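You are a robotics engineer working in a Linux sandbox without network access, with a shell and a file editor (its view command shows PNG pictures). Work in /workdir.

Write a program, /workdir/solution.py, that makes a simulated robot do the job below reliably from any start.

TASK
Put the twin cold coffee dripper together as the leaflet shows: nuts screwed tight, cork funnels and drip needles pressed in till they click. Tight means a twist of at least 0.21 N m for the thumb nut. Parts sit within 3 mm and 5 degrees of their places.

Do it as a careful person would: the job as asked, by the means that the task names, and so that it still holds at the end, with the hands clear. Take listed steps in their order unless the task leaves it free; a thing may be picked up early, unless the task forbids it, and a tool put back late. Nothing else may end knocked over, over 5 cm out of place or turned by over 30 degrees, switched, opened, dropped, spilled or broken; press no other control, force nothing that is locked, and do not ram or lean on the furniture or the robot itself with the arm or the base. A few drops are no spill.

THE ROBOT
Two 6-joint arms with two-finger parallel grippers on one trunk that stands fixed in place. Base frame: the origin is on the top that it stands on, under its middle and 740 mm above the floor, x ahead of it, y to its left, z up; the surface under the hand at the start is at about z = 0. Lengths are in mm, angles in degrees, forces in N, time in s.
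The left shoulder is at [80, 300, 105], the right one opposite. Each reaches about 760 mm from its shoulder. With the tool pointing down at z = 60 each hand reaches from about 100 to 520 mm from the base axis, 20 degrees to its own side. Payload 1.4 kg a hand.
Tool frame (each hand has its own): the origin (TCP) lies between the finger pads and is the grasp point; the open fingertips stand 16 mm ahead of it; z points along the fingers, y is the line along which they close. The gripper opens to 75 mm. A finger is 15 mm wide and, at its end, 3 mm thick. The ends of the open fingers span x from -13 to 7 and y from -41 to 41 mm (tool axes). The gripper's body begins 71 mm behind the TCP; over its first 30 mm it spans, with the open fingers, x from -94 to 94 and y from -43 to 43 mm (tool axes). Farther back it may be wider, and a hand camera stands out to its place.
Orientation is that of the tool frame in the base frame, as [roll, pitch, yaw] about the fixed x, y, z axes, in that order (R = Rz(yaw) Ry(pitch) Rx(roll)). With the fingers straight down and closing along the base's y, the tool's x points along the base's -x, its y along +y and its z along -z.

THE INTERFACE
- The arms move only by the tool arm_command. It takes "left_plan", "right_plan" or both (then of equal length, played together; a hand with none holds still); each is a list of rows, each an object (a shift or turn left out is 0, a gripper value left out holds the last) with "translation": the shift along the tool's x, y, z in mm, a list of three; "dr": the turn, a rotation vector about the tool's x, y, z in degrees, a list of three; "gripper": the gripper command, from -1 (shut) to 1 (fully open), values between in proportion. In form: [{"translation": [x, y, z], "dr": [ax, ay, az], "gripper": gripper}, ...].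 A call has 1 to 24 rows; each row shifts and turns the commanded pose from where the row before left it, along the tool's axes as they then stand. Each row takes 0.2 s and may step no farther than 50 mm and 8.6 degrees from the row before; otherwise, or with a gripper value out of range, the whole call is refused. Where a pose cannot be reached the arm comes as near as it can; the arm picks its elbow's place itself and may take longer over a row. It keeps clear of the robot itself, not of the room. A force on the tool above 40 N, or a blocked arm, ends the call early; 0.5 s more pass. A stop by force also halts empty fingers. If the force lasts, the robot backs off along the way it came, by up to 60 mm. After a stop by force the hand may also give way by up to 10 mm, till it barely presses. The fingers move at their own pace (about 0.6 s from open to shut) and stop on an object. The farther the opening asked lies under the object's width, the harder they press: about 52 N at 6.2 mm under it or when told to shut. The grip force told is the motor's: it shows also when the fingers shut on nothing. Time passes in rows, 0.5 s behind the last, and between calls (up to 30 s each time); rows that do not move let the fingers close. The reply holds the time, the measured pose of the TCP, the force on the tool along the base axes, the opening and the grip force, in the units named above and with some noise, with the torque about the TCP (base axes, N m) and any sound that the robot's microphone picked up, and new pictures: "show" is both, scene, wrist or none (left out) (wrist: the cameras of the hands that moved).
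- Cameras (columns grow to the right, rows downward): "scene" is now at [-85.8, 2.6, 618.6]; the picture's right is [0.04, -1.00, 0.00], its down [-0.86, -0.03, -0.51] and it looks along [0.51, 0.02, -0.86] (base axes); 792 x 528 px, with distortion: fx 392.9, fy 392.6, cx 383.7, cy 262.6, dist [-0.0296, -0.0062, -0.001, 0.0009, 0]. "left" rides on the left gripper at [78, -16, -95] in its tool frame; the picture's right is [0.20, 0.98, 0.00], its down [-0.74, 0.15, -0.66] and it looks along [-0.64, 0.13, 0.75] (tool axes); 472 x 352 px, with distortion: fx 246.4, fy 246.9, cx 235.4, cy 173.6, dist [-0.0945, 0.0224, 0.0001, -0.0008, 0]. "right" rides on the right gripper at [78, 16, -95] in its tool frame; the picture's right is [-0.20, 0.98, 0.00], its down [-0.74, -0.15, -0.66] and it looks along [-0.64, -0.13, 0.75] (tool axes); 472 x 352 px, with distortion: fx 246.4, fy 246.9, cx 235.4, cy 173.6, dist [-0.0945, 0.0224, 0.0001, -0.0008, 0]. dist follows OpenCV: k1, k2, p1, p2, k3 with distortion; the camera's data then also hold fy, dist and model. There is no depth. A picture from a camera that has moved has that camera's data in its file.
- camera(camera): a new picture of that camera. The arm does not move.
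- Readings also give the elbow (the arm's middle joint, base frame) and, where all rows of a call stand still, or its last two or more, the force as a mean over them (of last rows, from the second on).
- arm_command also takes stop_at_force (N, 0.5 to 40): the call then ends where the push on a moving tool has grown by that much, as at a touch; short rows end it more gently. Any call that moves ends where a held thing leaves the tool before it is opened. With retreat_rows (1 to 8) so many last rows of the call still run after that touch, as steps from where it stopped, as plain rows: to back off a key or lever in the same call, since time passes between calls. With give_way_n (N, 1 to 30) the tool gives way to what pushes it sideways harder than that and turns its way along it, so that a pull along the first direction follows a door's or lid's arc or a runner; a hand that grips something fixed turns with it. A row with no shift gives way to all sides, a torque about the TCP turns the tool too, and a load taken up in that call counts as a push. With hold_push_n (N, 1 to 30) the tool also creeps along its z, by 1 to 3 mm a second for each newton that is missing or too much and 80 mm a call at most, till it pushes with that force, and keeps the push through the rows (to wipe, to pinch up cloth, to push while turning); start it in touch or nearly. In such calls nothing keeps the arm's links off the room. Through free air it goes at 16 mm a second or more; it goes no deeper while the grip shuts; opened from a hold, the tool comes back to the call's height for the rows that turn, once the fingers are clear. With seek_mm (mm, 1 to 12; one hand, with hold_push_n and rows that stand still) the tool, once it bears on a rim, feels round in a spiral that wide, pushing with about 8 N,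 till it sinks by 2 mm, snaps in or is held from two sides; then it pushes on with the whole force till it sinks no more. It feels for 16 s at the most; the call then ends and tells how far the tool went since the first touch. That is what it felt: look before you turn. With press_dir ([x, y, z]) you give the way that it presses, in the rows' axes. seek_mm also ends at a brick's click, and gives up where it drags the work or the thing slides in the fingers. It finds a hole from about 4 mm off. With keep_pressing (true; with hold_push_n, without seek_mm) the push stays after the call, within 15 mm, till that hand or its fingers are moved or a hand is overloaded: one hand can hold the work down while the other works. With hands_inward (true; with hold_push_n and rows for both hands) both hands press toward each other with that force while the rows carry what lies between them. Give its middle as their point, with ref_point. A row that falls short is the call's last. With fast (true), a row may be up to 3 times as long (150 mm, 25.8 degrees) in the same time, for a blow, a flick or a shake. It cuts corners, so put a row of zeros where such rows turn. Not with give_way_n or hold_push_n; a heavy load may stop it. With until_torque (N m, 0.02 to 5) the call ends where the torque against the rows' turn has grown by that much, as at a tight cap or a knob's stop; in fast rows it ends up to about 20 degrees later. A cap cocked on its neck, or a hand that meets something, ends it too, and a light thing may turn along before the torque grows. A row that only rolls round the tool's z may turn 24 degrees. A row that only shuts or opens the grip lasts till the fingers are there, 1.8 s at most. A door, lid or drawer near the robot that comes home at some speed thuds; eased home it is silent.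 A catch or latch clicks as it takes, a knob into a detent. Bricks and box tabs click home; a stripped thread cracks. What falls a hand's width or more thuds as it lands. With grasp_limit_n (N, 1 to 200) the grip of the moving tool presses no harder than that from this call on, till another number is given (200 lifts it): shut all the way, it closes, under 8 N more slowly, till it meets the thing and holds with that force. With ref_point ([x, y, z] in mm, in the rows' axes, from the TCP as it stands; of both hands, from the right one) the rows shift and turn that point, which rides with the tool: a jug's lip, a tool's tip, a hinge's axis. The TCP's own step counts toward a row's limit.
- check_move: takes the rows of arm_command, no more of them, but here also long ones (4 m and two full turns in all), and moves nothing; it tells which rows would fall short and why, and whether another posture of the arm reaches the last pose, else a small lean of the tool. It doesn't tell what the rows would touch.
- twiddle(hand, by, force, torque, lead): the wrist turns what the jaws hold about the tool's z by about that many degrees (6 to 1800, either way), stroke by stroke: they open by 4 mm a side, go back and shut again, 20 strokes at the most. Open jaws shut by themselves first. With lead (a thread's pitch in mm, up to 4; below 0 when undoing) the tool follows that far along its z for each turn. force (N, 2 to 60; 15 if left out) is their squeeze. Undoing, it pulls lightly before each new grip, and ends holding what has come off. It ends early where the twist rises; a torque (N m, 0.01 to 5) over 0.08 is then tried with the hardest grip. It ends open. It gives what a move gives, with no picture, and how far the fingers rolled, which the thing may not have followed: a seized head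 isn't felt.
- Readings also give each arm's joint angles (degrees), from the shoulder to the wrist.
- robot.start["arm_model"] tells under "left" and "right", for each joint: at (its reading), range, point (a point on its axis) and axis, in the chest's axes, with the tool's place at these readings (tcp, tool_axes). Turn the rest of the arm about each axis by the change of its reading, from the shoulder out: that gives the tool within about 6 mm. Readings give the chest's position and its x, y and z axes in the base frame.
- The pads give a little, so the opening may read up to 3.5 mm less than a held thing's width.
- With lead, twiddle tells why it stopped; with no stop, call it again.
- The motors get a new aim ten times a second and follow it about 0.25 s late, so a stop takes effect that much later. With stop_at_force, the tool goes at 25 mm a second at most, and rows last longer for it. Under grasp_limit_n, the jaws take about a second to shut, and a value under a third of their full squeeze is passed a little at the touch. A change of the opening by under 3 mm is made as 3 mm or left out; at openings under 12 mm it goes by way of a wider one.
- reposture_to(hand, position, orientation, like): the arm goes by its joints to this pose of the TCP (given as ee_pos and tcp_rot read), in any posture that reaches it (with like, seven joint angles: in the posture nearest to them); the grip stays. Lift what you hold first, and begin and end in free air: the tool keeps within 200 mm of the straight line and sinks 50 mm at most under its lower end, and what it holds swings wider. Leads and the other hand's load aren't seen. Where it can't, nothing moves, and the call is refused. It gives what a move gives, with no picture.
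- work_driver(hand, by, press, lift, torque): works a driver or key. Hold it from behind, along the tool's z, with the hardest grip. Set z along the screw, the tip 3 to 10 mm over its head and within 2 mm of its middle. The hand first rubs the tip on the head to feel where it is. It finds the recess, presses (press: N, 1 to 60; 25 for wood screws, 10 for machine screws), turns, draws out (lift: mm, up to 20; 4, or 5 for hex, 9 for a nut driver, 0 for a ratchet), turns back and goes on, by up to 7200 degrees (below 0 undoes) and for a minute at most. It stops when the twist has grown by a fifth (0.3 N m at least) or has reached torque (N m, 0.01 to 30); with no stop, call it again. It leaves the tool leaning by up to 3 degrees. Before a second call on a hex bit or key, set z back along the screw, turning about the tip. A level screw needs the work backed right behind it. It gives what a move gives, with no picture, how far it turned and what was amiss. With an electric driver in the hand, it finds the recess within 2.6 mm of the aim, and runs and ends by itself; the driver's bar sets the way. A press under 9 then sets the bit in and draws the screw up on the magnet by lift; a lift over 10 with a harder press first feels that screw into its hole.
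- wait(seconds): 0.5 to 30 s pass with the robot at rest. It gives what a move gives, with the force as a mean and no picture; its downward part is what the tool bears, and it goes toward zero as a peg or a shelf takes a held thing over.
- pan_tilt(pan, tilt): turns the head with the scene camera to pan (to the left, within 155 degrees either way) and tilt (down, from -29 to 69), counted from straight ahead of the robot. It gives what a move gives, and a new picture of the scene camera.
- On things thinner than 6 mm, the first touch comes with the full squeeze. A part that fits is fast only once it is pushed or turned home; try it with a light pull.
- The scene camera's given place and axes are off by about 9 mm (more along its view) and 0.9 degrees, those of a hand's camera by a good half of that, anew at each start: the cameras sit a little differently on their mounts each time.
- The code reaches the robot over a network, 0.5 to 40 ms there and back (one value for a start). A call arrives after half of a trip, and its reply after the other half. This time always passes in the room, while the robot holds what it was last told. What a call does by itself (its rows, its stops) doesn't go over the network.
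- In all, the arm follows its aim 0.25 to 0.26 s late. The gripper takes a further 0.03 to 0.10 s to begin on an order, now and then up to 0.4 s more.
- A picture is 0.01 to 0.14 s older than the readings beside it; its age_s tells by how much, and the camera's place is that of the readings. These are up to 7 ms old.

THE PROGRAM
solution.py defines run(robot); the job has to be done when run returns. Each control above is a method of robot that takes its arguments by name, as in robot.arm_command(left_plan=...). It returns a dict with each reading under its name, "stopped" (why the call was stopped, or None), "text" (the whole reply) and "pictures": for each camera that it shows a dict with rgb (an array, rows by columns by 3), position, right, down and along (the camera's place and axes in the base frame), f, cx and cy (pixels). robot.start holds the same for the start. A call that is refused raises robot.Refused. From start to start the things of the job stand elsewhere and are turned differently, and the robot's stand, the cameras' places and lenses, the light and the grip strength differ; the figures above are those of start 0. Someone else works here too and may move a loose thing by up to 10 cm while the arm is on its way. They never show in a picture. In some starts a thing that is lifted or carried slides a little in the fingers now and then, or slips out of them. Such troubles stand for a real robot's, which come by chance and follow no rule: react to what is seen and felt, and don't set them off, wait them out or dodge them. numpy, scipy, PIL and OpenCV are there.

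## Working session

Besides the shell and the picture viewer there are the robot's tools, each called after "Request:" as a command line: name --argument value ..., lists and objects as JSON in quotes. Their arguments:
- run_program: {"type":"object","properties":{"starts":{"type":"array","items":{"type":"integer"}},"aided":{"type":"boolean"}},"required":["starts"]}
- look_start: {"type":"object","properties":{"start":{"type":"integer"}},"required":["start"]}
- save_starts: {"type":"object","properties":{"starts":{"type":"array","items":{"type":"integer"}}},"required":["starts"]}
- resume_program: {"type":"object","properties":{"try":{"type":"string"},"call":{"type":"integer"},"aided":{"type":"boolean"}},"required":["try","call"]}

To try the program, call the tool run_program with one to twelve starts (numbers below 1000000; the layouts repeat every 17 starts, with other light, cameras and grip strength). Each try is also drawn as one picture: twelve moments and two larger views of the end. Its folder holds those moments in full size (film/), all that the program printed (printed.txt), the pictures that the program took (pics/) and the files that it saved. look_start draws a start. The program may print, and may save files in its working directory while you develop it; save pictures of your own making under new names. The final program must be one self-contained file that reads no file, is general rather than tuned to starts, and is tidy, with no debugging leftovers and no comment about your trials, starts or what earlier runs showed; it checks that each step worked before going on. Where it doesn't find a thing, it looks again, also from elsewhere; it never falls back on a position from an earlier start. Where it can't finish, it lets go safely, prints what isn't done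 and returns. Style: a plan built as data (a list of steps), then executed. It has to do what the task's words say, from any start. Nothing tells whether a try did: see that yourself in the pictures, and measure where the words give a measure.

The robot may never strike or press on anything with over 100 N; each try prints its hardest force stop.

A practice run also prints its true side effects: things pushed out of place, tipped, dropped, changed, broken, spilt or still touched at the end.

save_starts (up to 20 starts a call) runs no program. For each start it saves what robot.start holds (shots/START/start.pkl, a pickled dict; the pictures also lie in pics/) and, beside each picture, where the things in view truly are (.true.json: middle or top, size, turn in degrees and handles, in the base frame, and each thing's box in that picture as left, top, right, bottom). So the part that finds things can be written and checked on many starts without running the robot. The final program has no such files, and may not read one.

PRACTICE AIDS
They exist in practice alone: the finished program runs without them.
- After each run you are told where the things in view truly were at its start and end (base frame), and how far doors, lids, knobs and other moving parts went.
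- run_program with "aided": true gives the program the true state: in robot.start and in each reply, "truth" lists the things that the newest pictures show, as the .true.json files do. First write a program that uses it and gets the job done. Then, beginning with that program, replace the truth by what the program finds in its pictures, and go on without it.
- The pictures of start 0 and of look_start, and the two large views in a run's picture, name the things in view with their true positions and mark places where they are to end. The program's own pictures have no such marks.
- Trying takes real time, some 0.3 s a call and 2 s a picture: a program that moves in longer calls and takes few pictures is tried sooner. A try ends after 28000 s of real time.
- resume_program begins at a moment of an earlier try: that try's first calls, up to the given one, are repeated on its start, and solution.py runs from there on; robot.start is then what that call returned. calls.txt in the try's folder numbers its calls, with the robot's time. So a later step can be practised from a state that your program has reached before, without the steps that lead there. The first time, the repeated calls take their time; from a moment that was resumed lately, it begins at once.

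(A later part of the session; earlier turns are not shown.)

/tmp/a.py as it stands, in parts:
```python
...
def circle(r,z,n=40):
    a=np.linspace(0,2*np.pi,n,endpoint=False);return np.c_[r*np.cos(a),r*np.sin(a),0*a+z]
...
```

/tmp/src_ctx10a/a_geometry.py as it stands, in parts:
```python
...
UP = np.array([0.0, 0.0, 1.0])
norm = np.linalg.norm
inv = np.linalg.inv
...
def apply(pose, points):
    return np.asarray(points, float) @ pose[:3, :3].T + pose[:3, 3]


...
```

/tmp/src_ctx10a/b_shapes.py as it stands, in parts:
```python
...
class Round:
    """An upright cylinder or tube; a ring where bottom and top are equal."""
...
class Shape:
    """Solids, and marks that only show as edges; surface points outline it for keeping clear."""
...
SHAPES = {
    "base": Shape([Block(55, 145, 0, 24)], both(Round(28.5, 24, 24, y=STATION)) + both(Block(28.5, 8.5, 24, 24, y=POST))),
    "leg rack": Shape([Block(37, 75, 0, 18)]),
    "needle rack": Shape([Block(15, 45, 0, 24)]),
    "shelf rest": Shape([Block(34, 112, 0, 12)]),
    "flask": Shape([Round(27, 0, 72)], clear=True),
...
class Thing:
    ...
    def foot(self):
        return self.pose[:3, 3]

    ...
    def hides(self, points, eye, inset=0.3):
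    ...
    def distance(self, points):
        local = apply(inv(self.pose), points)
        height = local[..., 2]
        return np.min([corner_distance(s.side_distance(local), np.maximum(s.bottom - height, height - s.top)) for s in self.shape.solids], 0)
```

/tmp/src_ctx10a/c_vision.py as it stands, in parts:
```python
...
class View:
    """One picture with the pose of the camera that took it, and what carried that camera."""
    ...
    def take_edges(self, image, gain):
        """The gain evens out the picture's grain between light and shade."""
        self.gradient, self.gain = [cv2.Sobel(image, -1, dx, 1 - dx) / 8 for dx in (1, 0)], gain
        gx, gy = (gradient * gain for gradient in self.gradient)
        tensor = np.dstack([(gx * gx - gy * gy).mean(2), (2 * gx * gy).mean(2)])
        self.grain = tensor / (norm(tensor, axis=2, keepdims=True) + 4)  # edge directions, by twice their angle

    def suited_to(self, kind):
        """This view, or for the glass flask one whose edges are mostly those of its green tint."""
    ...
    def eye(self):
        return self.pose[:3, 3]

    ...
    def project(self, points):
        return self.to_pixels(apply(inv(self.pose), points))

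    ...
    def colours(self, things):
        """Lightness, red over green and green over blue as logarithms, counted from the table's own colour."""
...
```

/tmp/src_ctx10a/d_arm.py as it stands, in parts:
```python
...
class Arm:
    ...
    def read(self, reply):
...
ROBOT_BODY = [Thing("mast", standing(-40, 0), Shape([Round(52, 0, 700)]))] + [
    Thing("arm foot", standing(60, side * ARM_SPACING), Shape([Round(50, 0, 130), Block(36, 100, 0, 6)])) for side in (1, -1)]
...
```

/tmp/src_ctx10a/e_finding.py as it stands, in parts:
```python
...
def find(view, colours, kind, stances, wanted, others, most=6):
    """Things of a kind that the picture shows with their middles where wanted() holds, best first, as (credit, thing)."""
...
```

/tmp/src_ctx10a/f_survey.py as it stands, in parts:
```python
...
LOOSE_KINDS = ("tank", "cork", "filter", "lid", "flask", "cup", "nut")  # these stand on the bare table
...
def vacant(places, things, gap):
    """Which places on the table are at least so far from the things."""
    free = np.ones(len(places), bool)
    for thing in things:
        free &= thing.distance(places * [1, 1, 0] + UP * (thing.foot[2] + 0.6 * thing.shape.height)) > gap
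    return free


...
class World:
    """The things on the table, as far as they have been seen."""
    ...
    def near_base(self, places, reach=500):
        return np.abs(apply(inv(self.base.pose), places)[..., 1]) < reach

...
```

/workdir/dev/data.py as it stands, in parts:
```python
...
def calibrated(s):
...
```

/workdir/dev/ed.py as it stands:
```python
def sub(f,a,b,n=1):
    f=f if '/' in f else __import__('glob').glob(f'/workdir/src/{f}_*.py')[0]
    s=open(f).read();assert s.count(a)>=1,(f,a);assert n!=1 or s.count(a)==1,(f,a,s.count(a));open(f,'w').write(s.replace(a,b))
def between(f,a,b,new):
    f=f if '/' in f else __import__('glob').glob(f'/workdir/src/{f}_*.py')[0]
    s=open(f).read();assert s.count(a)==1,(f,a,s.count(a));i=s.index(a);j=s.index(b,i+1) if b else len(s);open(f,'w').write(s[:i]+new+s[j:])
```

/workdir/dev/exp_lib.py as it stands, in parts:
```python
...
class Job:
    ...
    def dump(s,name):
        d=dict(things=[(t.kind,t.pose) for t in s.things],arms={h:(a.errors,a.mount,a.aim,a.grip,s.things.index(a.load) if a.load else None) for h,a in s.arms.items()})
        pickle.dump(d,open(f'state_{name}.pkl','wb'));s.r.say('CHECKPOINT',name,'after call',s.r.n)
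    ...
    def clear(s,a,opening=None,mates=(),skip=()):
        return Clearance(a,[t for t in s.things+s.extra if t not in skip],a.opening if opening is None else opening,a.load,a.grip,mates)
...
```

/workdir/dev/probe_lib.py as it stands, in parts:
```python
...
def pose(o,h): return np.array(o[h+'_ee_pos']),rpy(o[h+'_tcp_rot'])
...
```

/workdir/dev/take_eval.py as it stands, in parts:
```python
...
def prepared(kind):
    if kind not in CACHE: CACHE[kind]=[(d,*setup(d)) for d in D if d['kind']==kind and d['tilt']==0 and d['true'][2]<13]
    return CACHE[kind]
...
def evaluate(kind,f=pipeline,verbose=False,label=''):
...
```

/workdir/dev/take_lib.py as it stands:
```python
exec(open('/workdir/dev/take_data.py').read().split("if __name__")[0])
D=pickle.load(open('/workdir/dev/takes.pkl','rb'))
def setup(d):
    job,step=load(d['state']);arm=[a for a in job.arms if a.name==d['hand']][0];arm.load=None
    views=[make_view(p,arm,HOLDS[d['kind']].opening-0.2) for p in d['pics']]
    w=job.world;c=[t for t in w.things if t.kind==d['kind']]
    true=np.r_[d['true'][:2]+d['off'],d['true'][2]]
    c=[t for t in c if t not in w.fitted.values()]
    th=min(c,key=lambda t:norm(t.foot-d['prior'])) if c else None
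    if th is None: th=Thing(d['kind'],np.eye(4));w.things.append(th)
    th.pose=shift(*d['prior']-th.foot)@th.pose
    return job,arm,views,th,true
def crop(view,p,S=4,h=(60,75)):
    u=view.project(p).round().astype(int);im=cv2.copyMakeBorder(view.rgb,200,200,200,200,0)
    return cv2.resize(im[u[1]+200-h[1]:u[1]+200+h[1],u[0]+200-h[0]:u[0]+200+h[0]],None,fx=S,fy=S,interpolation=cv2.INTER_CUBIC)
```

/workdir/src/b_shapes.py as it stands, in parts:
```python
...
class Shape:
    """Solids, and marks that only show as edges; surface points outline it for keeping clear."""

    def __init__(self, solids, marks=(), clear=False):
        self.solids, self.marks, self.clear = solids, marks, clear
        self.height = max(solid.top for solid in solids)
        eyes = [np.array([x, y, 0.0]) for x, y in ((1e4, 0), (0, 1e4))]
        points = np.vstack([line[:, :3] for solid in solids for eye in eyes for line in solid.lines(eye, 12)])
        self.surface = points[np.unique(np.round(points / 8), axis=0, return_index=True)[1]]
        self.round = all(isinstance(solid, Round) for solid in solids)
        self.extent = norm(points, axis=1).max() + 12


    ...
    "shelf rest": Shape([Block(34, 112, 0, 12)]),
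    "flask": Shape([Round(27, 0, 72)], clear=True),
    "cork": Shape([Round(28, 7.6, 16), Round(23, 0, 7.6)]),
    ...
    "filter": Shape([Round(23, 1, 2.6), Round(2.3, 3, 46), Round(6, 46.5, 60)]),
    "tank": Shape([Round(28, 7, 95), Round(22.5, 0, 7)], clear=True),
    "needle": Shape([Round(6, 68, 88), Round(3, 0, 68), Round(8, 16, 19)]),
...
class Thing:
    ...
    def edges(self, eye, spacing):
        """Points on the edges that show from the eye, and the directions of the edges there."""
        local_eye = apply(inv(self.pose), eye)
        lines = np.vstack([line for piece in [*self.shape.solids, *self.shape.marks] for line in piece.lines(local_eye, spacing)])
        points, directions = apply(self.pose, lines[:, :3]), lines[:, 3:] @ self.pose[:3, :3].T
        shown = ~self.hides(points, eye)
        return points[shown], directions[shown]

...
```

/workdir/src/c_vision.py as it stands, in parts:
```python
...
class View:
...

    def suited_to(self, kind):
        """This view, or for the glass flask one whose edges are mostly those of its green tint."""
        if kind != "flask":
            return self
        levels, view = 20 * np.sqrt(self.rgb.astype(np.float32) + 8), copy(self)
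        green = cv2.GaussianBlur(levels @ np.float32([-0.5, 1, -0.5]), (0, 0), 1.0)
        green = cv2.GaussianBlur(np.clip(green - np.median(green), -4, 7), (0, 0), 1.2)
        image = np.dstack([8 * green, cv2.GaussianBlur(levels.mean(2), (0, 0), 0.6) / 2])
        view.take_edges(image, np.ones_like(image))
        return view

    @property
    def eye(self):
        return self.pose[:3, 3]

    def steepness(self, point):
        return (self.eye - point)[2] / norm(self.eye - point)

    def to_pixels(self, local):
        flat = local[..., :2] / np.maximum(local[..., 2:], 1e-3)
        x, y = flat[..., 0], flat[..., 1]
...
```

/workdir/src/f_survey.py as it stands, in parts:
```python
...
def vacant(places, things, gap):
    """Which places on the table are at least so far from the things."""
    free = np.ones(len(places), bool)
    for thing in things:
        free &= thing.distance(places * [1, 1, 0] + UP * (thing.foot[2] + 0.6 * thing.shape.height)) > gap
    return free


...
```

```bash
cd /workdir; cat dev/harness.py; cat dev/sum.py; cat dev/rel.py
```

```text
import pickle,time,sys,os,traceback
np.set_printoptions(precision=2,suppress=True,linewidth=250)
NAMES={'coffee flask':'flask','cork funnel':'cork','dripper leg':'leg','dripper shelf':'shelf','thumb nut':'nut','grounds cup':'cup','mesh filter':'filter','water tank':'tank','drip needle':'needle','tank lid':'lid'}
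class Log:
    def __init__(s,r,n=0): s.r=r; s.start=r.start; s.Refused=r.Refused; s.f=open('log.txt','w'); s.n=n; s.k=0; s.t0=time.time(); s.truth=[]; s.clock=0; s.y0=0
    def __getattr__(s,n):
        def f(**k):
            t=time.time()
            try: o=getattr(s.r,n)(**k)
            except s.r.Refused as e: s.say('  REFUSED',n,e);raise
            s.n+=1;s.clock=o.get('clock',s.clock)
            if o.get('pictures'): s.truth=o.get('truth',[])
            h='left' if 'left_plan' in k or k.get('hand')=='left' or k.get('camera')=='left' else 'right'
            extra={a:b for a,b in o.items() if not a.startswith(('left_','right_','chest','head','text','truth','pictures','clock','left joints','right joints')) and b is not None}
            s.say(f"  #{s.n} {n} {h} t={o.get('clock')} real={time.time()-t:.1f} rows={len(k.get(h+'_plan',[]))} F={o.get(h+'_contact_force')} w={o.get(h+'_grip_width')} {extra or ''}")
            return o
        return f
    def say(s,*a): print(*[round(x,2) if isinstance(x,float) else x for x in a],file=s.f,flush=True)
def draw(view,things,others=None,S=2,col=(0,255,0),img=None):
    if img is None: img=cv2.resize(view.rgb,None,fx=S,fy=S,interpolation=cv2.INTER_CUBIC)
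    for t in things:
        P,_=view.visible_edges(t,things if others is None else others,5)
        for u in view.project(P): cv2.circle(img,tuple(np.round(((u+.5)*S-.5)*8).astype(int)),7,col,-1,cv2.LINE_AA,3)
    return img
class Pk(pickle.Pickler):
    def persistent_id(s,o):
        if o is LOG: return ('log',)
        if isinstance(o,type) and globals().get(o.__name__) is o and o.__module__==Thing.__module__: return ('cls',o.__name__)
        if isinstance(o,Shape):
            for k,v in SHAPES.items():
                if v is o: return ('shape',k)
        if isinstance(o,View): return ('none',)
class Upk(pickle.Unpickler):
    def persistent_load(s,p): return LOG if p[0]=='log' else globals()[p[1]] if p[0]=='cls' else SHAPES[p[1]] if p[0]=='shape' else None
def DEV(tag,*a):
    if tag=='view':
        name,view,things,others=a;LOG.k+=1;f=f'v{LOG.k:03d}_{name}.jpg';cv2.imwrite(f,np.ascontiguousarray(draw(view,things,others)[...,::-1]),[1,88]);LOG.say('   pic',f)
    elif tag=='truth':
        arm,th=a;c=[t for t in LOG.truth if NAMES.get(t['name'])==th.kind];mid=apply(th.pose,[0,0,th.shape.height/2])
        if c:
            t=min(c,key=lambda t:norm(np.array(t['centre'])-mid));LOG.say('   truth',th.kind,t['centre'],t['foot_top_z'],'tilt',t['tilt'],'yaw',t['yaw'],'| believed-true',mid[:2]-t['centre'][:2],round(th.foot[2]-t['foot_top_z'][0],1),'tilt',round(tilt_of(th.pose),1))
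    elif tag=='world':
        LOG.y0=a[0].world.base.foot[1]
        for t in a[0].world.things: LOG.say('   thing',t.kind,t.foot,round(yaw_of(t.pose),1))
        for x in a[0].arms: LOG.say('   errors',x.name,x.errors)
    elif tag=='step':
        job,step=a;f=f'state_{LOG.n}.pkl';c=job.world.clutter;c.field=c.field.astype(np.float16);Pk(open(f,'wb')).dump((job,step));c.field=c.field.astype(float)
        LOG.say('STEP',str(step),f,'sim',LOG.clock,'real',round(time.time()-LOG.t0))
    else: LOG.say(tag,*a)
_run=run
def run(robot):
    global LOG
    conf=eval(open('/workdir/dev/conf.txt').read());LOG=Log(robot)
    try:
        if isinstance(conf.get('resume'),list):
            clock=lambda f:float([l for l in open('/workdir/runs/'+f.split('/')[0]+'/log.txt') if l.startswith('STEP') and f.split('/')[1] in l][0].split()[-3])
            conf['resume']=min(conf['resume'],key=lambda f:abs(clock(f)-robot.start['clock']))
        if conf.get('resume'):
            LOG.n=int(conf['resume'].split('_')[-1][:-4]);job,step=Upk(open('/workdir/runs/'+conf['resume'],'rb')).load();job.world.clutter.field=job.world.clutter.field.astype(float);job.world.__dict__.setdefault('searched',job.world.lost_at is None)
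            for a in job.arms: a.__dict__.setdefault('hold',a.load and HOLDS[a.load.kind])
            plan=build_plan();plan=plan[plan.index(step):][:conf.get('steps',99)]
            if conf.get('exp'): exec(open('/workdir/dev/'+conf['exp']).read(),dict(globals(),job=job,step=step))
            else:
                for st in plan: job.attempt(st)
                job.withdraw()
        else:
            if conf.get('steps'):
                full=build_plan();globals()['build_plan']=lambda:full[:conf['steps']]
            LOG.say('cwd',os.getcwd());dice=np.random.default_rng(int(abs(robot.start['left_ee_pos'][0])*10+abs(robot.start['right_ee_pos'][2])*1e4))
            if dice.random()<conf.get('inspect',0):
                old=Job.seems_seated;Job.seems_seated=lambda *a:old(*a) and False
            _run(LOG)
    except Exception: LOG.say('CRASH',traceback.format_exc());print('CRASH',traceback.format_exc()[-300:])
    if not conf.get('resume'): LOG.pan_tilt(pan=float(np.degrees(np.arctan2(LOG.y0,450))),tilt=48.)
    LOG.say('FINAL',[(NAMES.get(t['name'],t['name']),t['centre'],t['tilt']) for t in LOG.truth])
    LOG.say('END sim',LOG.clock,'real',round(time.time()-LOG.t0),'cpu',round(time.process_time()),'rss',__import__('resource').getrusage(0).ru_maxrss//1024)
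import sys,glob,re
for f in sorted(glob.glob(f'/workdir/runs/{sys.argv[1]}*/log.txt'),key=lambda f:int(re.search(r'start(\d+)',f)[1])):
    L=open(f).read().splitlines();print('==',f.split('/')[-2],L[-1]);step='survey';cnt={}
    for l in L:
        if l.startswith('STEP'): step=' '.join(l.split()[1:-4]).replace('the ','')
        elif l.startswith(('TROUBLE','lost','SLID','CRASH','  REFUSED','NOTE')): print('   ',step,'|',l[:170])
        elif l.startswith('take') and l.split(']')[-2].split()[-1] in('0.','-0.') or l.startswith('take') and float(l.split()[-1])>5: print('   ',step,'| stage',l[:110])
        elif l.startswith('goal'): cnt[step]=cnt.get(step,0)+1
        elif l.startswith('  #') and 'heard' in l and 'snap' not in l: print('   ',step,'|',l[:150])
    many={k.rsplit(' ',1)[0]:v for k,v in cnt.items() if v>(2 if any(x in k for x in('tank','needle','lid')) else 1)}
    if many: print('    pecks',many)
import sys,glob,re,numpy as np
np.set_printoptions(precision=1,suppress=True,linewidth=200,floatmode='fixed',sign=' ')
Y0=[-30,70,70,270,-80,270,-230,170,70,270,20,-30,70,270,270,170,270]
arr=lambda s:np.array([float(x) for x in re.findall(r'-?\d+\.?\d*(?:e-?\d+)?',s)])
rows=[]
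for f in sorted(sum([glob.glob(f'/workdir/runs/{p}*/log.txt') for p in sys.argv[1].split(',')],[])):
    n=int(re.search(r'start(\d+)',f)[1]);y0=Y0[n%17];T=open(f).read()
    m=re.search(r'thing base (\[.*?\])',T)
    if not m: continue
    off=arr(m[1])[:2]-[370,y0];seen=set()
    for blk in T.split('STEP ')[1:]:
        name=blk.split(' state')[0]
        if name in seen or not name.startswith('fit') or 'goal' not in blk: continue
        seen.add(name);kind=name.split()[-1];pre=blk[:blk.index('\ngoal')].splitlines();tr=[i for i,l in enumerate(pre) if 'truth' in l]
        if not tr: continue
        l=pre[tr[-1]];b=arr(l.split('believed-true')[1])[:3];tilt=arr(l.split('tilt')[1])[0]
        if len(pre)>tr[-1]+1 and pre[tr[-1]+1].startswith('SLID'): b=b+arr(pre[tr[-1]+1])
        g=arr(blk[blk.index('\ngoal'):].splitlines()[1])[3:6]
        if abs(b).max()>30: continue
        hd=arr([x for x in pre if x.startswith('bring')][-1])[1];c,s=np.cos(np.radians(hd)),np.sin(np.radians(hd));R=np.array([[c,s],[-s,c]])
        rows.append((kind,n,R@(b[:2]-off),b[2],R@g[:2],g[2],R@(off+g[:2]-b[:2]),g[2]-b[2],tilt,blk.count('\ngoal')))
print('kind start | load err (along,across,z) | locate | relative err | tilt pecks')
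for k in 'flask cork leg shelf nut cup filter tank needle lid'.split():
    R=[r for r in rows if r[0]==k]
    if not R: continue
    if len(sys.argv)>2:
        for r in R: print(f'  {k:7s}{r[1]:3d}',np.r_[r[2],r[3]],np.r_[r[4],r[5]],np.r_[r[6],r[7]],r[8],r[9])
    A=np.array([np.r_[r[2],r[3],r[4],r[5],r[6],r[7]] for r in R]);print(f'{k:7s}n={len(R):2d} mean',A.mean(0),'sd',A.std(0))
```

```bash
cd /workdir; cat /tmp/b.py; ls -lat /tmp/*.py | head; grep -h "water tank" -A12 shots/0/pics/*scene*.true.json 2>/dev/null | head -40
```

```text
exec(open('/workdir/dev/take_eval.py').read().split("if __name__")[0])
from scipy.optimize import minimize
def grad(view):
    if not hasattr(view,'lg'):
        l=cv2.GaussianBlur(20*np.sqrt(view.rgb.astype(np.float32).mean(2)+8),(0,0),0.7)
        view.lg=np.dstack([cv2.Sobel(l,-1,dx,1-dx)/8 for dx in (1,0)])
    return view.lg
def circle(r,z,n=60):
    a=np.linspace(0,2*np.pi,n,endpoint=False);return np.c_[r*np.cos(a),r*np.sin(a),0*a+z],np.c_[-np.sin(a),np.cos(a),0*a]
def resp(view,foot,r,z):
    P,T=circle(r,z);P=P+foot;N=view.normals(P,T);px,sh=view.spots(P);c=view.project(foot+UP*z)
    N=N*np.sign(((c-px)*N).sum(1))[:,None]
    return sh*np.clip((sample(grad(view),px)*N).sum(1),-2,2)
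def score(views,foot,R):
    return sum(s*resp(v,foot,r,z).sum() for v in views for r,z,s in R)
RINGS=[(24.5,3,1),(27,72,1),(24.5,72,-1)]
def fit(views,foot,R=RINGS):
    s=(foot-views[1].eye)*[1,1,0];s/=norm(s);t=np.cross(UP,s)
    f=lambda x:-score(views,foot+x[0]*s+x[1]*t+x[2]*UP,R)+1.5*(x[2]/1.2)**2
    G=[np.array([a,b,c]) for a in np.arange(-7,7.1,1) for b in (-3,-1.5,0,1.5,3) for c in (-1.5,0,1.5)]
    x=min(G,key=f);o=minimize(f,x,method='Nelder-Mead',options=dict(initial_simplex=x+np.vstack([np.zeros(3),np.eye(3)*.6]),xatol=.05,fatol=.1))
    return foot+o.x[0]*s+o.x[1]*t+o.x[2]*UP,-o.fun
S=[]
def pipe(w,views,th):
    d=[x for x in prepared('flask') if x[4] is th][0];foot,sc=fit(views,d[5]*[1,1,0]);S.append((views,foot,sc));return shift(*foot)
evaluate('flask',pipe,True)
print(np.array([s[2] for s in S]).round())
for z in (-2,0,1.5,3,4.5,6,69,70.5,72,73.5,75):
    print(z,np.array([np.mean([resp(vs[1],f,r,z).mean() for vs,f,_ in S]) for r in np.arange(22,29.1,.5)]))
-rw-r--r-- 1 agent agent 1627 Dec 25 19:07 /tmp/c.py
-rw-r--r-- 1 agent agent  661 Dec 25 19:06 /tmp/a.py
-rw-r--r-- 1 agent agent 1691 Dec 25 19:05 /tmp/b.py
-rw-r--r-- 1 agent agent  755 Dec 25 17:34 /tmp/an.py
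-rw-r--r-- 1 agent agent 1415 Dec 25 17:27 /tmp/leg.py
-rw-r--r-- 1 agent agent 1355 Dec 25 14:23 /tmp/p.py
-rw-r--r-- 1 agent agent  343 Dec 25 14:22 /tmp/v.py
-rw-r--r-- 1 agent agent  279 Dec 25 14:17 /tmp/m.py
-rw-r--r-- 1 agent agent  768 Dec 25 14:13 /tmp/n.py
-rw-r--r-- 1 agent agent  563 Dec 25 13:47 /tmp/p7.py
{"time_s": 0.0, "things": [{"name": "dripper shelf", "centre": [245.0, -30.0, 17.0], "size": [264.0, 58.0, 10.0], "yaw": -90.0, "tilt": 0, "foot_top_z": [12.0, 22.0], "box": [329, 258, 483, 296]}, {"name": "dripper leg", "centre": [490.0, 20.0, 76.0], "size": [16.0, 56.0, 144.0], "yaw": -90.0, "tilt": 0, "foot_top_z": [4.0, 148.0], "box": [380, 121, 390, 184]}, {"name": "coffee flask", "centre": [113.0, -52.0, 36.0], "size": [54.0, 54.0, 72.0], "yaw": -65.0, "tilt": 0, "foot_top_z": [0.0, 72.0], "box": [402, 321, 440, 370]}, {"name": "grounds cup", "centre": [398.0, 277.0, 34.0], "size": [54.0, 54.0, 68.0], "yaw": -13.0, "tilt": 0, "foot_top_z": [0.0, 68.0], "box": [231, 175, 267, 215]}, {"name": "mesh filter", "centre": [231.0, 335.0, 30.0], "size": [46.0, 46.0, 60.0], "yaw": 12.0, "tilt": 0, "foot_top_z": [0.0, 60.0], "box": [187, 260, 217, 291]}, {"name": "water tank", "centre": [506.0, 275.0, 48.0], "size": [56.0, 56.0, 95.0], "yaw": -175.0, "tilt": 0, "foot_top_z": [0.0, 95.0], "box": [241, 125, 280, 177]}, {"name": "tank lid", "centre": [464.0, 172.0, 8.0], "size": [56.0, 56.0, 16.0], "yaw": 104.0, "tilt": 0, "foot_top_z": [0.0, 16.0], "box": [297, 171, 325, 194]}, {"name": "dripper leg", "centre": [490.0, -80.0, 76.0], "size": [16.0, 56.0, 144.0], "yaw": -90.0, "tilt": 0, "foot_top_z": [4.0, 148.0], "box": [428, 123, 443, 186]}, {"name": "coffee flask", "centre": [235.0, -333.0, 36.0], "size": [54.0, 54.0, 72.0], "yaw": -85.0, "tilt": 0, "foot_top_z":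 [0.0, 72.0], "box": [561, 260, 611, 307]}, {"name": "grounds cup", "centre": [339.0, -254.0, 34.0], "size": [54.0, 54.0, 68.0], "yaw": -24.0, "tilt": 0, "foot_top_z": [0.0, 68.0], "box": [513, 209, 552, 250]}, {"name": "mesh filter", "centre": [132.0, -232.0, 30.0], "size": [46.0, 46.0, 60.0], "yaw": -8.0, "tilt": 0, "foot_top_z": [0.0, 60.0], "box": [513, 331, 543, 361]}, {"name": "water tank", "centre": [653.0, -326.0, 48.0], "size": [56.0, 56.0, 95.0], "yaw": -99.0, "tilt": 0, "foot_top_z": [0.0, 95.0], "box": [525, 88, 565, 139]}, {"name": "tank lid", "centre": [477.0, -155.0, 8.0], "size": [56.0, 56.0, 16.0], "yaw": -170.0, "tilt": 0, "foot_top_z": [0.0, 16.0], "box": [455, 172, 483, 195]}, {"name": "cork funnel", "centre": [106.0, 101.0, 8.0], "size": [56.0, 56.0, 16.0], "yaw": 166.0, "tilt": 0, "foot_top_z": [0.0, 16.0], "box": [305, 334, 341, 369]}, {"name": "thumb nut", "centre": [200.0, 244.0, 8.0], "size": [28.0, 28.0, 16.0], "yaw": -12.0, "tilt": 0, "foot_top_z": [0.0, 16.0], "box": [239, 286, 258, 303]}, {"name": "drip needle", "centre": [230.0, -217.0, 52.0], "size": [16.0, 16.0, 88.0], "yaw": 90.0, "tilt": 0, "foot_top_z": [8.0, 96.0], "box": [511, 263, 532, 291]}]}
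```

```bash
cd /workdir; export OMP_NUM_THREADS=1 OPENBLAS_NUM_THREADS=1; cat > /tmp/t1.py <<'E'
exec(open('/workdir/dev/take_eval.py').read().split("if __name__")[0])
P=prepared('tank');print(len(P))
ims=[]
for d,job,arm,views,th,true in P[::max(1,len(P)//8)][:8]:
    v=views[1];S=3;foot=true*[1,1,0];h=(75,95);c=foot+UP*50
    im=crop(v,c,S,h).copy();u0=v.project(c).round()
    for r,z in ((28,95),(28,7),(28,28)):
        a=np.linspace(0,2*np.pi,24,endpoint=False)
        for u in v.project(foot+np.c_[r*np.cos(a),r*np.sin(a),0*a+z]): cv2.circle(im,tuple(np.round(((u-u0+h+.5)*S-.5)).astype(int)),1,(255,0,0),-1)
    ims.append(im)
cv2.imwrite('/tmp/m.png',np.vstack([np.hstack(ims[:4]),np.hstack(ims[4:])])[...,::-1])
E
python3 /tmp/t1.py
```

```text
40
```

View /tmp/m.png

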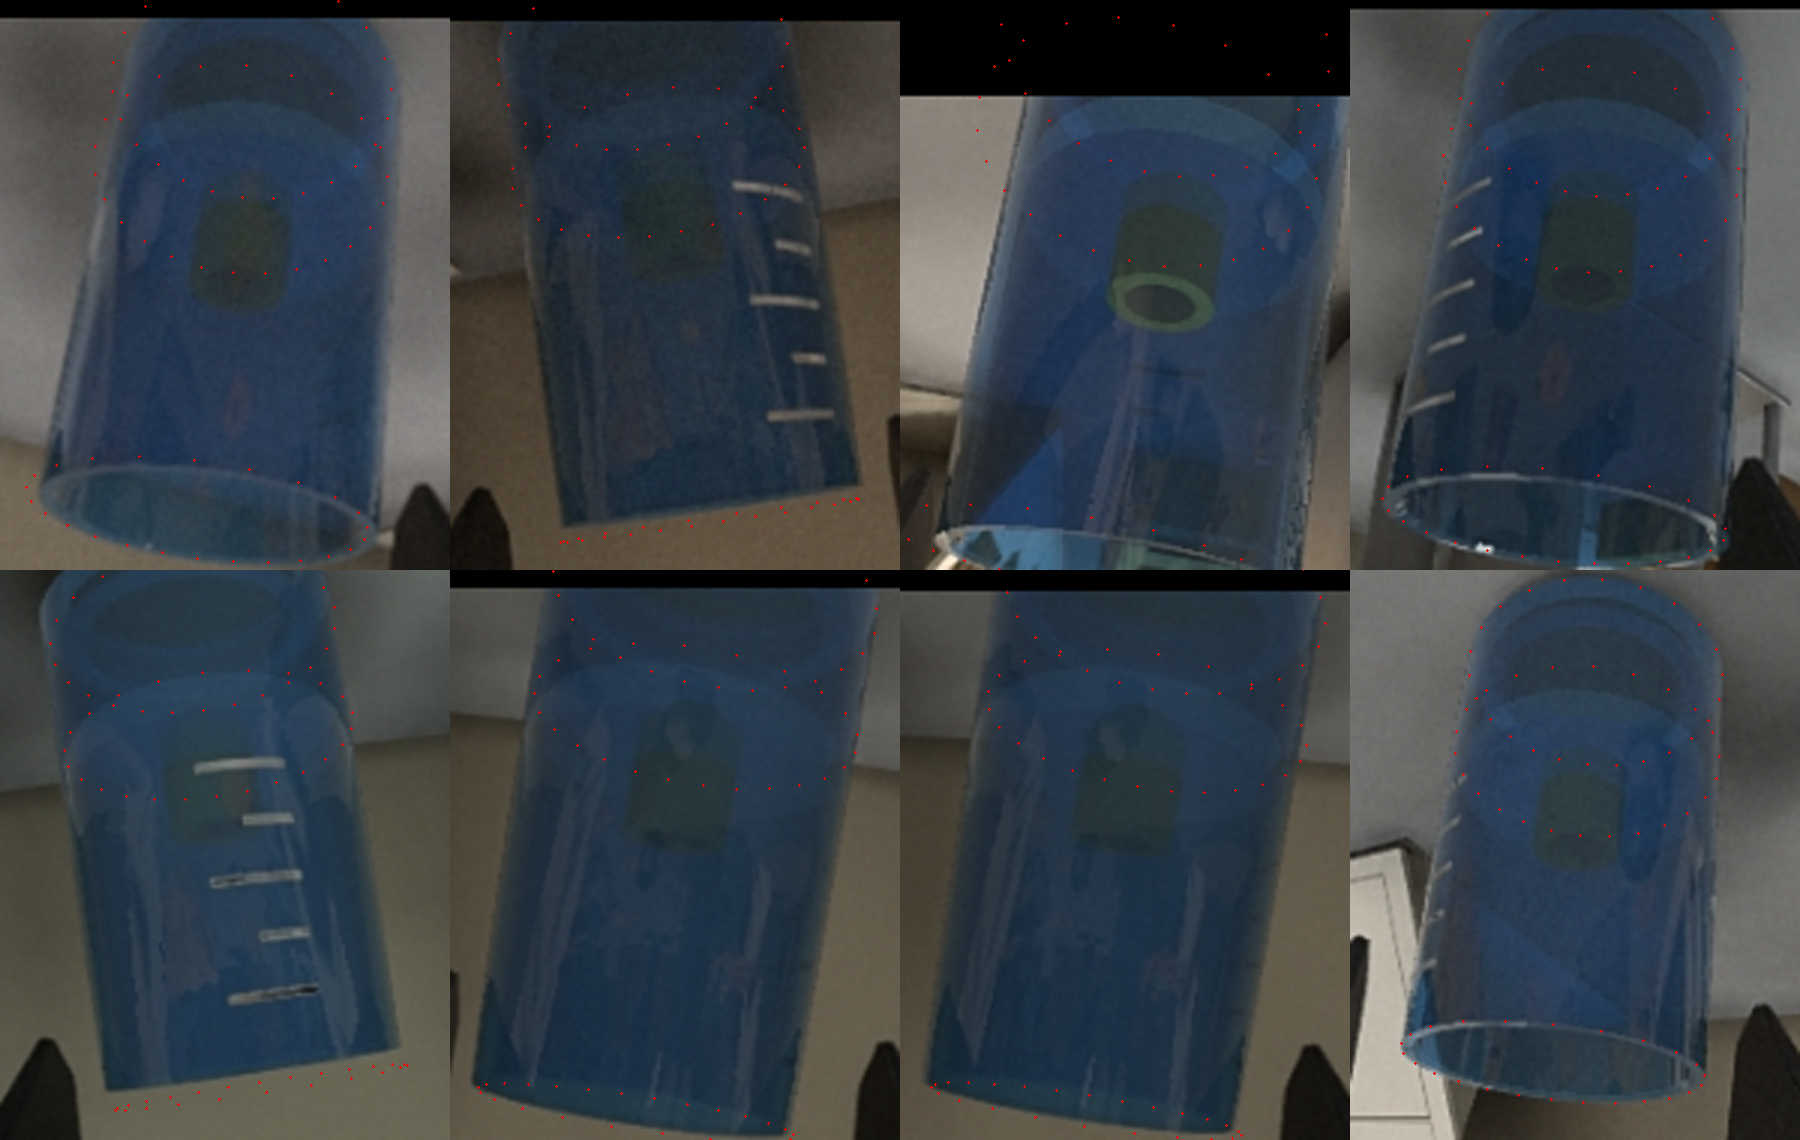

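```bash
cd /workdir; export OMP_NUM_THREADS=1 OPENBLAS_NUM_THREADS=1; cat > /tmp/t2.py <<'E'
exec(open('/workdir/dev/take_eval.py').read().split("if __name__")[0])
def edges(self, eye, spacing):
    local_eye = apply(inv(self.pose), eye);out=[]
    for piece in [*self.shape.solids, *self.shape.marks]:
        lines=np.vstack(piece.lines(local_eye, spacing));P=apply(self.pose, lines[:, :3]);T=lines[:, 3:] @ self.pose[:3, :3].T
        k=np.ones(len(P),bool) if self.shape.clear and piece in self.shape.marks else ~self.hides(P,eye)
        out.append(np.c_[P,T][k])
    out=np.vstack(out);return out[:,:3],out[:,3:]
Thing.edges=edges
old=View.suited_to
def blue(self,kind):
    if kind!='tank': return old(self,kind)
    levels,view=20*np.sqrt(self.rgb.astype(np.float32)+8),copy(self)
    b=cv2.GaussianBlur(levels@np.float32([-1,0,1]),(0,0),0.8)
    image=np.dstack([GB*b,cv2.GaussianBlur(levels.mean(2),(0,0),0.6)*GL]);view.take_edges(image,np.ones_like(image));return view
S={'28':Shape([Round(28,7,95),Round(22.5,0,7)],clear=True),'27.3':Shape([Round(27.3,7,95),Round(22.5,0,7)],clear=True),'26.6':Shape([Round(26.6,7,95),Round(22.5,0,7)],clear=True),
 '27.3+sock':Shape([Round(27.3,7,95),Round(22.5,0,7)],[Round(7.5,31,47)],clear=True)}
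for name,sh in S.items():
    SHAPES['tank']=sh
    if sys.argv[1]=='a': evaluate('tank',label=name)
    else:
        View.suited_to=blue;GB,GL=1,0.3;evaluate('tank',label=name+' blue')
E
(python3 /tmp/t2.py a > /tmp/o1 2>&1 &); python3 /tmp/t2.py b; sleep 3; cat /tmp/o1
```

```text
tank   28 blue n=40 mean [ 1.41  0.82 -0.34] sd [2.37 2.16 1.27] med [ 0.9   0.71 -0.21] n>3 6
tank   27.3 blue n=40 mean [-1.02  0.84 -0.07] sd [2.3  2.14 1.34] med [-1.54  0.79  0.16] n>3 6
tank   26.6 blue n=40 mean [-3.21  0.85  0.29] sd [2.73 2.11 1.33] med [-3.55  0.85  0.55] n>3 8
tank   27.3+sock blue n=40 mean [-0.94  0.87 -0.09] sd [2.57 2.11 1.32] med [-1.61  0.76  0.13] n>3 7
tank   28 n=40 mean [ 2.99  0.92 -0.71] sd [3.87 2.36 0.98] med [ 3.    0.53 -0.75] n>3 19
tank   27.3 n=40 mean [-0.36  1.   -0.24] sd [4.29 2.34 1.08] med [-1.89  0.51 -0.34] n>3 13
tank   26.6 n=40 mean [-3.01  0.99  0.15] sd [3.78 2.14 1.08] med [-3.44  0.89  0.16] n>3 12
tank   27.3+sock n=40 mean [ 0.45  1.18 -0.31] sd [4.68 2.49 0.94] med [-1.78  0.93 -0.47] n>3 18
```

```bash
cd /workdir; cat dev/t6.py; echo ----; cat dev/t5.py; echo ----; cat dev/data.py; cat dev/ed.py; cat dev/lib.py
```

```text
exec(open('/workdir/dev/data.py').read())
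def true_clutter(b):
    B=lambda x0,x1,y0,y1,h:Thing('c',b@shift((x0+x1)/2-370,(y0+y1)/2,0),Shape([Block((x1-x0)/2,(y1-y0)/2,0,h)]))
    out=[B(336,452,388,486,122),B(355,445,405,487,165),B(226,426,-605,-410,35),B(220,330,430,700,45)]
    for y0,y1 in((-210,210),(-820,-393),(393,820)): out.append(Thing('c',b@shift(173,(y0+y1)/2,0)@turn(Y,35),Shape([Block(3,(y1-y0)/2,0,305)])))
    return out
for s in map(int,sys.argv[1:]):
    arms,head,TT,V=calibrated(s);t0=time.time();b=TT[0].pose;A=list(arms.values())
    C=Clutter([V[0],V[1 if TT[0].foot[1]>0 else 2]],TT);TC=true_clutter(b);done=[];out=[]
    TT=[t for i,t in enumerate(TT) if not any(u.kind==t.kind and norm(u.foot-t.foot)<90 and t.kind=='tank' for u in TT[:i])]
    for st in build_plan():
        if st.action!='fit': continue
        k=st.kind;seat=SEATS[k];src=[t for t in TT if t.kind==k and t not in done]
        if not src: out.append(f'{k}:none');continue
        S=[Berth(k,t.pose,HOLDS[k].lift,TT,C,[t]) for t in src];pose=b@shift(0,st.place,seat.height)
        tg=Berth(k,raised(pose,seat.stop),seat.over+10-seat.stop,done+[t for t in TT if t not in done and t.kind!=k],C,[t for t in done if t.kind in seat.guides],done+TT[:1])
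        c=best_carry(S,tg,A)
        if c is None or c.merit<15:
            t=src[0];out.append(f'\n  {k}:FAIL{c and round(c.merit)}{(t.foot[:2]-[0,b[1,3]]).round()}'+str([[max((round(B.best(a,HOLDS[k].grasp(l))[0]),l) for l in L) for a in A] for B,L in((S[0],STAGING_LEANS),(tg,HOLDS[k].leans))])+'\n  ')
        if c:
            t=c.source.close[0];A.sort(key=lambda a:a is not c.arm)
            w=c.source.way_up(c.arm,c.grasp);g=Clearance(c.arm,TC,C,HOLDS[k].opening)(w)[:,0].min()
            out.append(f'{k[:3]}:{c.arm.name[0]}{180-tilt_of(c.grasp):.0f}/{c.merit:.0f}'+(f'!{g:.0f}' if g<10 else ''))
        t.pose=pose;done.append(t)
    print(s,round(b[1,3]),' '.join(out),round(time.time()-t0),flush=True)
----
exec(open('/workdir/dev/data.py').read())
for s in map(int,sys.argv[1:]):
    log,T,y0=load(s);rb=Fake(log[0][2]);arms={h:Arm(rb,h) for h in SIDES};head=Head(rb,list(arms.values()));t0=time.time()
    for a in arms.values(): assert a.find_camera_mount(rb.start)
    W=World();SV=[];V={h:[] for h in arms}
    for n,k,o in log[1:]:
        if 'left_ee_pos' in o:
            for a in arms.values(): a.read(o)
        if n in('camera','pan_tilt'): SV.append(head.view(o))
        elif n=='arm_command':
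            for h in o.get('pictures',{}): V[h].append(arms[h].view(o))
    v=SV[0];ok=W.find_fixtures(v);fit_together([v],W.things,[head],(3,2,1.5));W.find_missing(v);fit_together([v],W.things,[head],(3,2,1.5))
    ag=[]
    for h,a in arms.items():
        done=[]
        for w in V[h][:3]:
            w.pose=a.camera(w.reading);tg=W.base.foot+[0,0,20]
            locate_camera(w,W.things,tg,[9,9,6,1.5,1.5,1.5] if done else [26,26,14,4,4,4]);ag.append(overall_agreement(w,W.things))
            if ag[-1]>.3: done.append(w);calibrate(a,done)
        a.done=done
    VV=[v]+sum([a.done for a in arms.values()],[])
    fit_together(VV,W.things,[head,*arms.values()],(4,3,2,2,1.5,1.5))
    pickle.dump(dict(arms={h:(a.errors,a.mount) for h,a in arms.items()},head=head.errors,things=[(t.kind,t.pose) for t in W.things]),open(f'/workdir/dev/surv{s}.pkl','wb'))
    arms,head,TT,V=calibrated(s);F=[t for t in TT if t.kind not in LOOSE_KINDS]
    VV=[V[0]]+[x for h in arms for x in [y for y in V if y.carrier is arms[h]][:3]];C=[x.colours(TT) for x in VV];rows=[]
    for kind in LOOSE_KINDS:
        H=[]
        for x,c in zip(VV,C):
            for sc,t in find(x,c,kind,[np.eye(4)],lambda p:W.near_base(p)&vacant(p,F+ROBOT_BODY,12),F):
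                if sc>.25 and all(norm(t.foot-u.foot)>10 for u in H): H.append(t)
        SS=[(x.suited_to(kind),likeness(c,kind)) for x,c in zip(VV,C)]
        for t in H:
            true=any(u.kind==kind and norm(u.foot-t.foot)<8 for u in TT)
            cr=[refit(x,ti,copy(t),[u for u in TT if norm(u.foot-t.foot)>25],2) for x,ti in SS]
            rows.append((kind,true,t.foot[:2]-[0,y0],cr,[norm(x.eye-t.foot) for x in VV]))
    pickle.dump(rows,open(f'/workdir/dev/hints{s}.pkl','wb'));print(s,ok,W.missing(),np.array(ag),time.time()-t0,flush=True)
----
exec(open('/workdir/dev/lib.py').read())
def logfile(s): return f"/workdir/runs/{'034' if s<9 else '035'}_start{s}/log.pkl"
def load(s):
    log=pickle.load(open(logfile(s),'rb'));T=[]
    for n,k,o in log:
        for t in o.get('truth',[]):
            kd=NAMES[t['name']];c=t['centre']
            if not any(x.kind==kd and norm(x.foot[:2]-c[:2])<5 for x in T): T.append(Thing(kd,standing(c[0],c[1],t['foot_top_z'][0])))
    y0=[t for t in T if t.kind=='shelf'][0].foot[1]
    fixed=[Thing('base',standing(370,y0)),Thing('leg rack',standing(490,y0)),Thing('needle rack',standing(230,y0-215))]
    if sum(t.kind=='needle' for t in T)<2: T=[t for t in T if t.kind!='needle']+[Thing('needle',standing(230,y0-d,8)) for d in(187,243)]
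    return log,fixed+T,y0
def calibrated(s):
    "arms, head, world things (from surv pkl + truth for the rest), views"
    log,T,y0=load(s);d=pickle.load(open(f'/workdir/dev/surv{s}.pkl','rb'))
    rb=Fake(log[0][2]);arms={h:Arm(rb,h) for h in SIDES};head=Head(rb,list(arms.values()));head.errors=d['head']
    for h,a in arms.items(): a.errors,a.mount=d['arms'][h]
    W=[Thing(k,p) for k,p in d['things']];G=W[0].pose@inv(T[0].pose)
    for t in T:
        t.pose=G@t.pose
        if not any(norm(x.foot[:2]-t.foot[:2])<15 and x.kind==t.kind for x in W): W=[x for x in W if x.kind not in LOOSE_KINDS or norm(x.foot[:2]-t.foot[:2])>15]+[t]
    V=[]
    for n,k,o in log[1:]:
        if 'left_ee_pos' in o:
            for a in arms.values(): a.read(o)
        if n in('camera','pan_tilt'): V.append(head.view(o))
        elif n=='arm_command':
            for h in o.get('pictures',{}): V.append(arms[h].view(o))
    return arms,head,W,V
def sub(f,a,b,n=1):
    f=f if '/' in f else __import__('glob').glob(f'/workdir/src/{f}_*.py')[0]
    s=open(f).read();assert s.count(a)>=1,(f,a);assert n!=1 or s.count(a)==1,(f,a,s.count(a));open(f,'w').write(s.replace(a,b))
def between(f,a,b,new):
    f=f if '/' in f else __import__('glob').glob(f'/workdir/src/{f}_*.py')[0]
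    s=open(f).read();assert s.count(a)==1,(f,a,s.count(a));i=s.index(a);j=s.index(b,i+1) if b else len(s);open(f,'w').write(s[:i]+new+s[j:])
import glob,pickle,sys,time,json,os
def DEV(*a): pass
for _f in sorted(glob.glob('/workdir/src/[a-y]_*.py')): exec(compile(open(_f).read(),_f,'exec'))
np.set_printoptions(precision=2,suppress=True,linewidth=200)
NAMES={'coffee flask':'flask','cork funnel':'cork','dripper leg':'leg','dripper shelf':'shelf','thumb nut':'nut','grounds cup':'cup','mesh filter':'filter','water tank':'tank','drip needle':'needle','tank lid':'lid'}
class Fake:
    def __init__(s,start): s.start=start
def draw(view,things,others=None,S=2,col=(0,255,0),img=None):
    if img is None: img=cv2.resize(view.rgb,None,fx=S,fy=S,interpolation=cv2.INTER_CUBIC)
    for t in things:
        P,_=view.visible_edges(t,things if others is None else others)
        for u in view.project(P): cv2.circle(img,tuple(np.round(((u+.5)*S-.5)*8).astype(int)),7,col,-1,cv2.LINE_AA,3)
    return img
def save(f,img): cv2.imwrite(f,np.ascontiguousarray(img[...,::-1]))
def grid(ims,cols):
    h=max(i.shape[0] for i in ims);w=max(i.shape[1] for i in ims);M=np.zeros((h*((len(ims)+cols-1)//cols),w*cols,3),np.uint8)
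    for k,i in enumerate(ims): M[k//cols*h:k//cols*h+i.shape[0],k%cols*w:k%cols*w+i.shape[1]]=i
    return M
```

```bash
cd /workdir; export OMP_NUM_THREADS=1 OPENBLAS_NUM_THREADS=1; cp -r src /tmp/src_ctx11a; python3 - <<'E'
exec(open('/workdir/dev/ed.py').read())
sub('b','''"flask": Shape([Round(27, 0, 72)], clear=True),''','''"flask": Shape([Round(26.3, 2.5, 72.5, 23.3)], [Round(23.1, 9.3, 9.3)], clear=True),''')
sub('b','''Shape([Round(28, 7, 95), Round(22.5, 0, 7)], clear=True)''','''Shape([Round(27.7, 7, 95), Round(22.5, 0, 7)], clear=True)''')
sub('b','''"""Solids, and marks that only show as edges; surface points outline it for keeping clear."""''','''"""Solids, and marks that only show as edges, also through a clear wall; surface points outline it for keeping clear."""''')
sub('b','''        lines = np.vstack([line for piece in [*self.shape.solids, *self.shape.marks] for line in piece.lines(local_eye, spacing)])
        points, directions = apply(self.pose, lines[:, :3]), lines[:, 3:] @ self.pose[:3, :3].T
        shown = ~self.hides(points, eye)
''','''        marks = [line for mark in self.shape.marks for line in mark.lines(local_eye, spacing)]
        lines = np.vstack(marks + [line for solid in self.shape.solids for line in solid.lines(local_eye, spacing)])
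        points, directions = apply(self.pose, lines[:, :3]), lines[:, 3:] @ self.pose[:3, :3].T
        shown = ~self.hides(points, eye)
        shown[:sum(map(len, marks))] |= self.shape.clear
''')
between('c','    def suited_to(self, kind):','    @property\n    def eye','''    def suited_to(self, kind):
        """This view, or for a glass vessel one whose edges are mostly those of its tint."""
        if not SHAPES[kind].clear:
            return self
        levels, view = 20 * np.sqrt(self.rgb.astype(np.float32) + 8), copy(self)
        light = cv2.GaussianBlur(levels.mean(2), (0, 0), 0.6)
        if kind == "flask":
            green = cv2.GaussianBlur(levels @ np.float32([-0.5, 1, -0.5]), (0, 0), 1.0)
            image = np.dstack([8 * cv2.GaussianBlur(np.clip(green - np.median(green), -4, 7), (0, 0), 1.2), 0.5 * light])
        else:
            image = np.dstack([cv2.GaussianBlur(levels @ np.float32([-1, 0, 1]), (0, 0), 0.8), 0.3 * light])
        view.take_edges(image, np.ones_like(image))
        return view

''')
sub('f','''        free &= thing.distance(places * [1, 1, 0] + UP * (thing.foot[2] + 0.6 * thing.shape.height)) > gap
''','''        free &= thing.distance(places * [1, 1, 0] + UP * (thing.foot[2] + 0.6 * thing.shape.height)) > gap
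        free &= norm((places - thing.middle)[:, :2], axis=1) > 2 * gap  # it may be hollow
''')
E
cat > dev/t7.py <<'E'
exec(open('/workdir/dev/data.py').read())
mode=sys.argv[1];kinds=sys.argv[2].split(',')
if mode=='old':
    SHAPES['flask']=Shape([Round(27,0,72)],clear=True);SHAPES['tank']=Shape([Round(28,7,95),Round(22.5,0,7)],clear=True)
    o=View.suited_to;View.suited_to=lambda s,k:o(s,k) if k=='flask' else s
elif mode!='new': exec(open(mode).read())
R=[]
for s in range(17):
    arms,head,TT,V=calibrated(s);F=[t for t in TT if t.kind not in LOOSE_KINDS];W=World();W.things=TT
    VV=V[:3]+[x for h in arms for x in [y for y in V if y.carrier is arms[h]][:2]]
    for x in VV:
        c=x.colours(TT)
        for kind in kinds:
            O=[t for t in TT if t.kind!=kind];got=[]
            for sc,t in find(x,c,kind,[np.eye(4)],lambda p:W.near_base(p)&vacant(p,O+ROBOT_BODY,12),O):
                d=[(norm(u.foot-t.foot),u) for u in TT if u.kind==kind];d,u=min(d,key=lambda q:q[0]) if d else (99,None)
                R.append((s,kind,x.carrier is head,d,sc,u and tuple(u.foot.round())))
pickle.dump(R,open(f'/tmp/cred_{os.path.basename(mode)}.pkl','wb'))
for kind in kinds:
  for sc in (True,False):
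    T=np.array([r[4] for r in R if r[1]==kind and r[2]==sc and r[3]<12]);Fa=np.sort([r[4] for r in R if r[1]==kind and r[2]==sc and r[3]>40])[::-1];M=np.sort([r[4] for r in R if r[1]==kind and r[2]==sc and 12<=r[3]<=40])[::-1]
    print(mode,kind,'scene' if sc else 'hand','true n',len(T),np.percentile(T,[5,15,30,50,80]),'false',Fa[:7],'near',M[:4],'err',np.mean([r[3] for r in R if r[1]==kind and r[2]==sc and r[3]<12]).round(1))
E
(python3 dev/t7.py old flask,tank > /tmp/o1 2>&1 &); time python3 dev/t7.py new flask,tank; sleep 5; cat /tmp/o1
```

```text
new flask scene true n 85 [0.21 0.25 0.31 0.34 0.39] false [0.2  0.18 0.13 0.12 0.11 0.11 0.1 ] near [0.41 0.31 0.21 0.15] err 3.3
new flask hand true n 39 [0.18 0.23 0.26 0.3  0.35] false [0.18 0.1  0.09 0.08 0.07 0.06 0.06] near [0.19 0.16 0.12 0.12] err 2.7
new tank scene true n 82 [0.41 0.65 0.66 0.68 0.71] false [0.31 0.26 0.22 0.2  0.19 0.18 0.18] near [0.69 0.68 0.68 0.68] err 3.0
new tank hand true n 32 [0.25 0.55 0.61 0.67 0.73] false [0.48 0.2  0.2  0.15 0.15 0.14 0.14] near [0.83 0.19 0.19 0.19] err 1.7
old flask scene true n 82 [0.28 0.34 0.4  0.44 0.48] false [0.17 0.16 0.15 0.13 0.12 0.11 0.11] near [0.45 0.4  0.18 0.18] err 2.9
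old flask hand true n 37 [0.23 0.3  0.38 0.43 0.48] false [0.21 0.2  0.13 0.13 0.13 0.11 0.1 ] near [0.33 0.28 0.22 0.18] err 2.5
old tank scene true n 81 [0.58 0.63 0.66 0.7  0.74] false [0.33 0.25 0.21 0.21 0.2  0.2  0.19] near [0.72 0.71 0.68 0.68] err 2.6
old tank hand true n 32 [0.3  0.56 0.6  0.65 0.74] false [0.53 0.27 0.21 0.2  0.18 0.16 0.15] near [0.78 0.26 0.19 0.18] err 1.8
real	0m35.530s
user	0m34.684s
sys	0m0.394s
```

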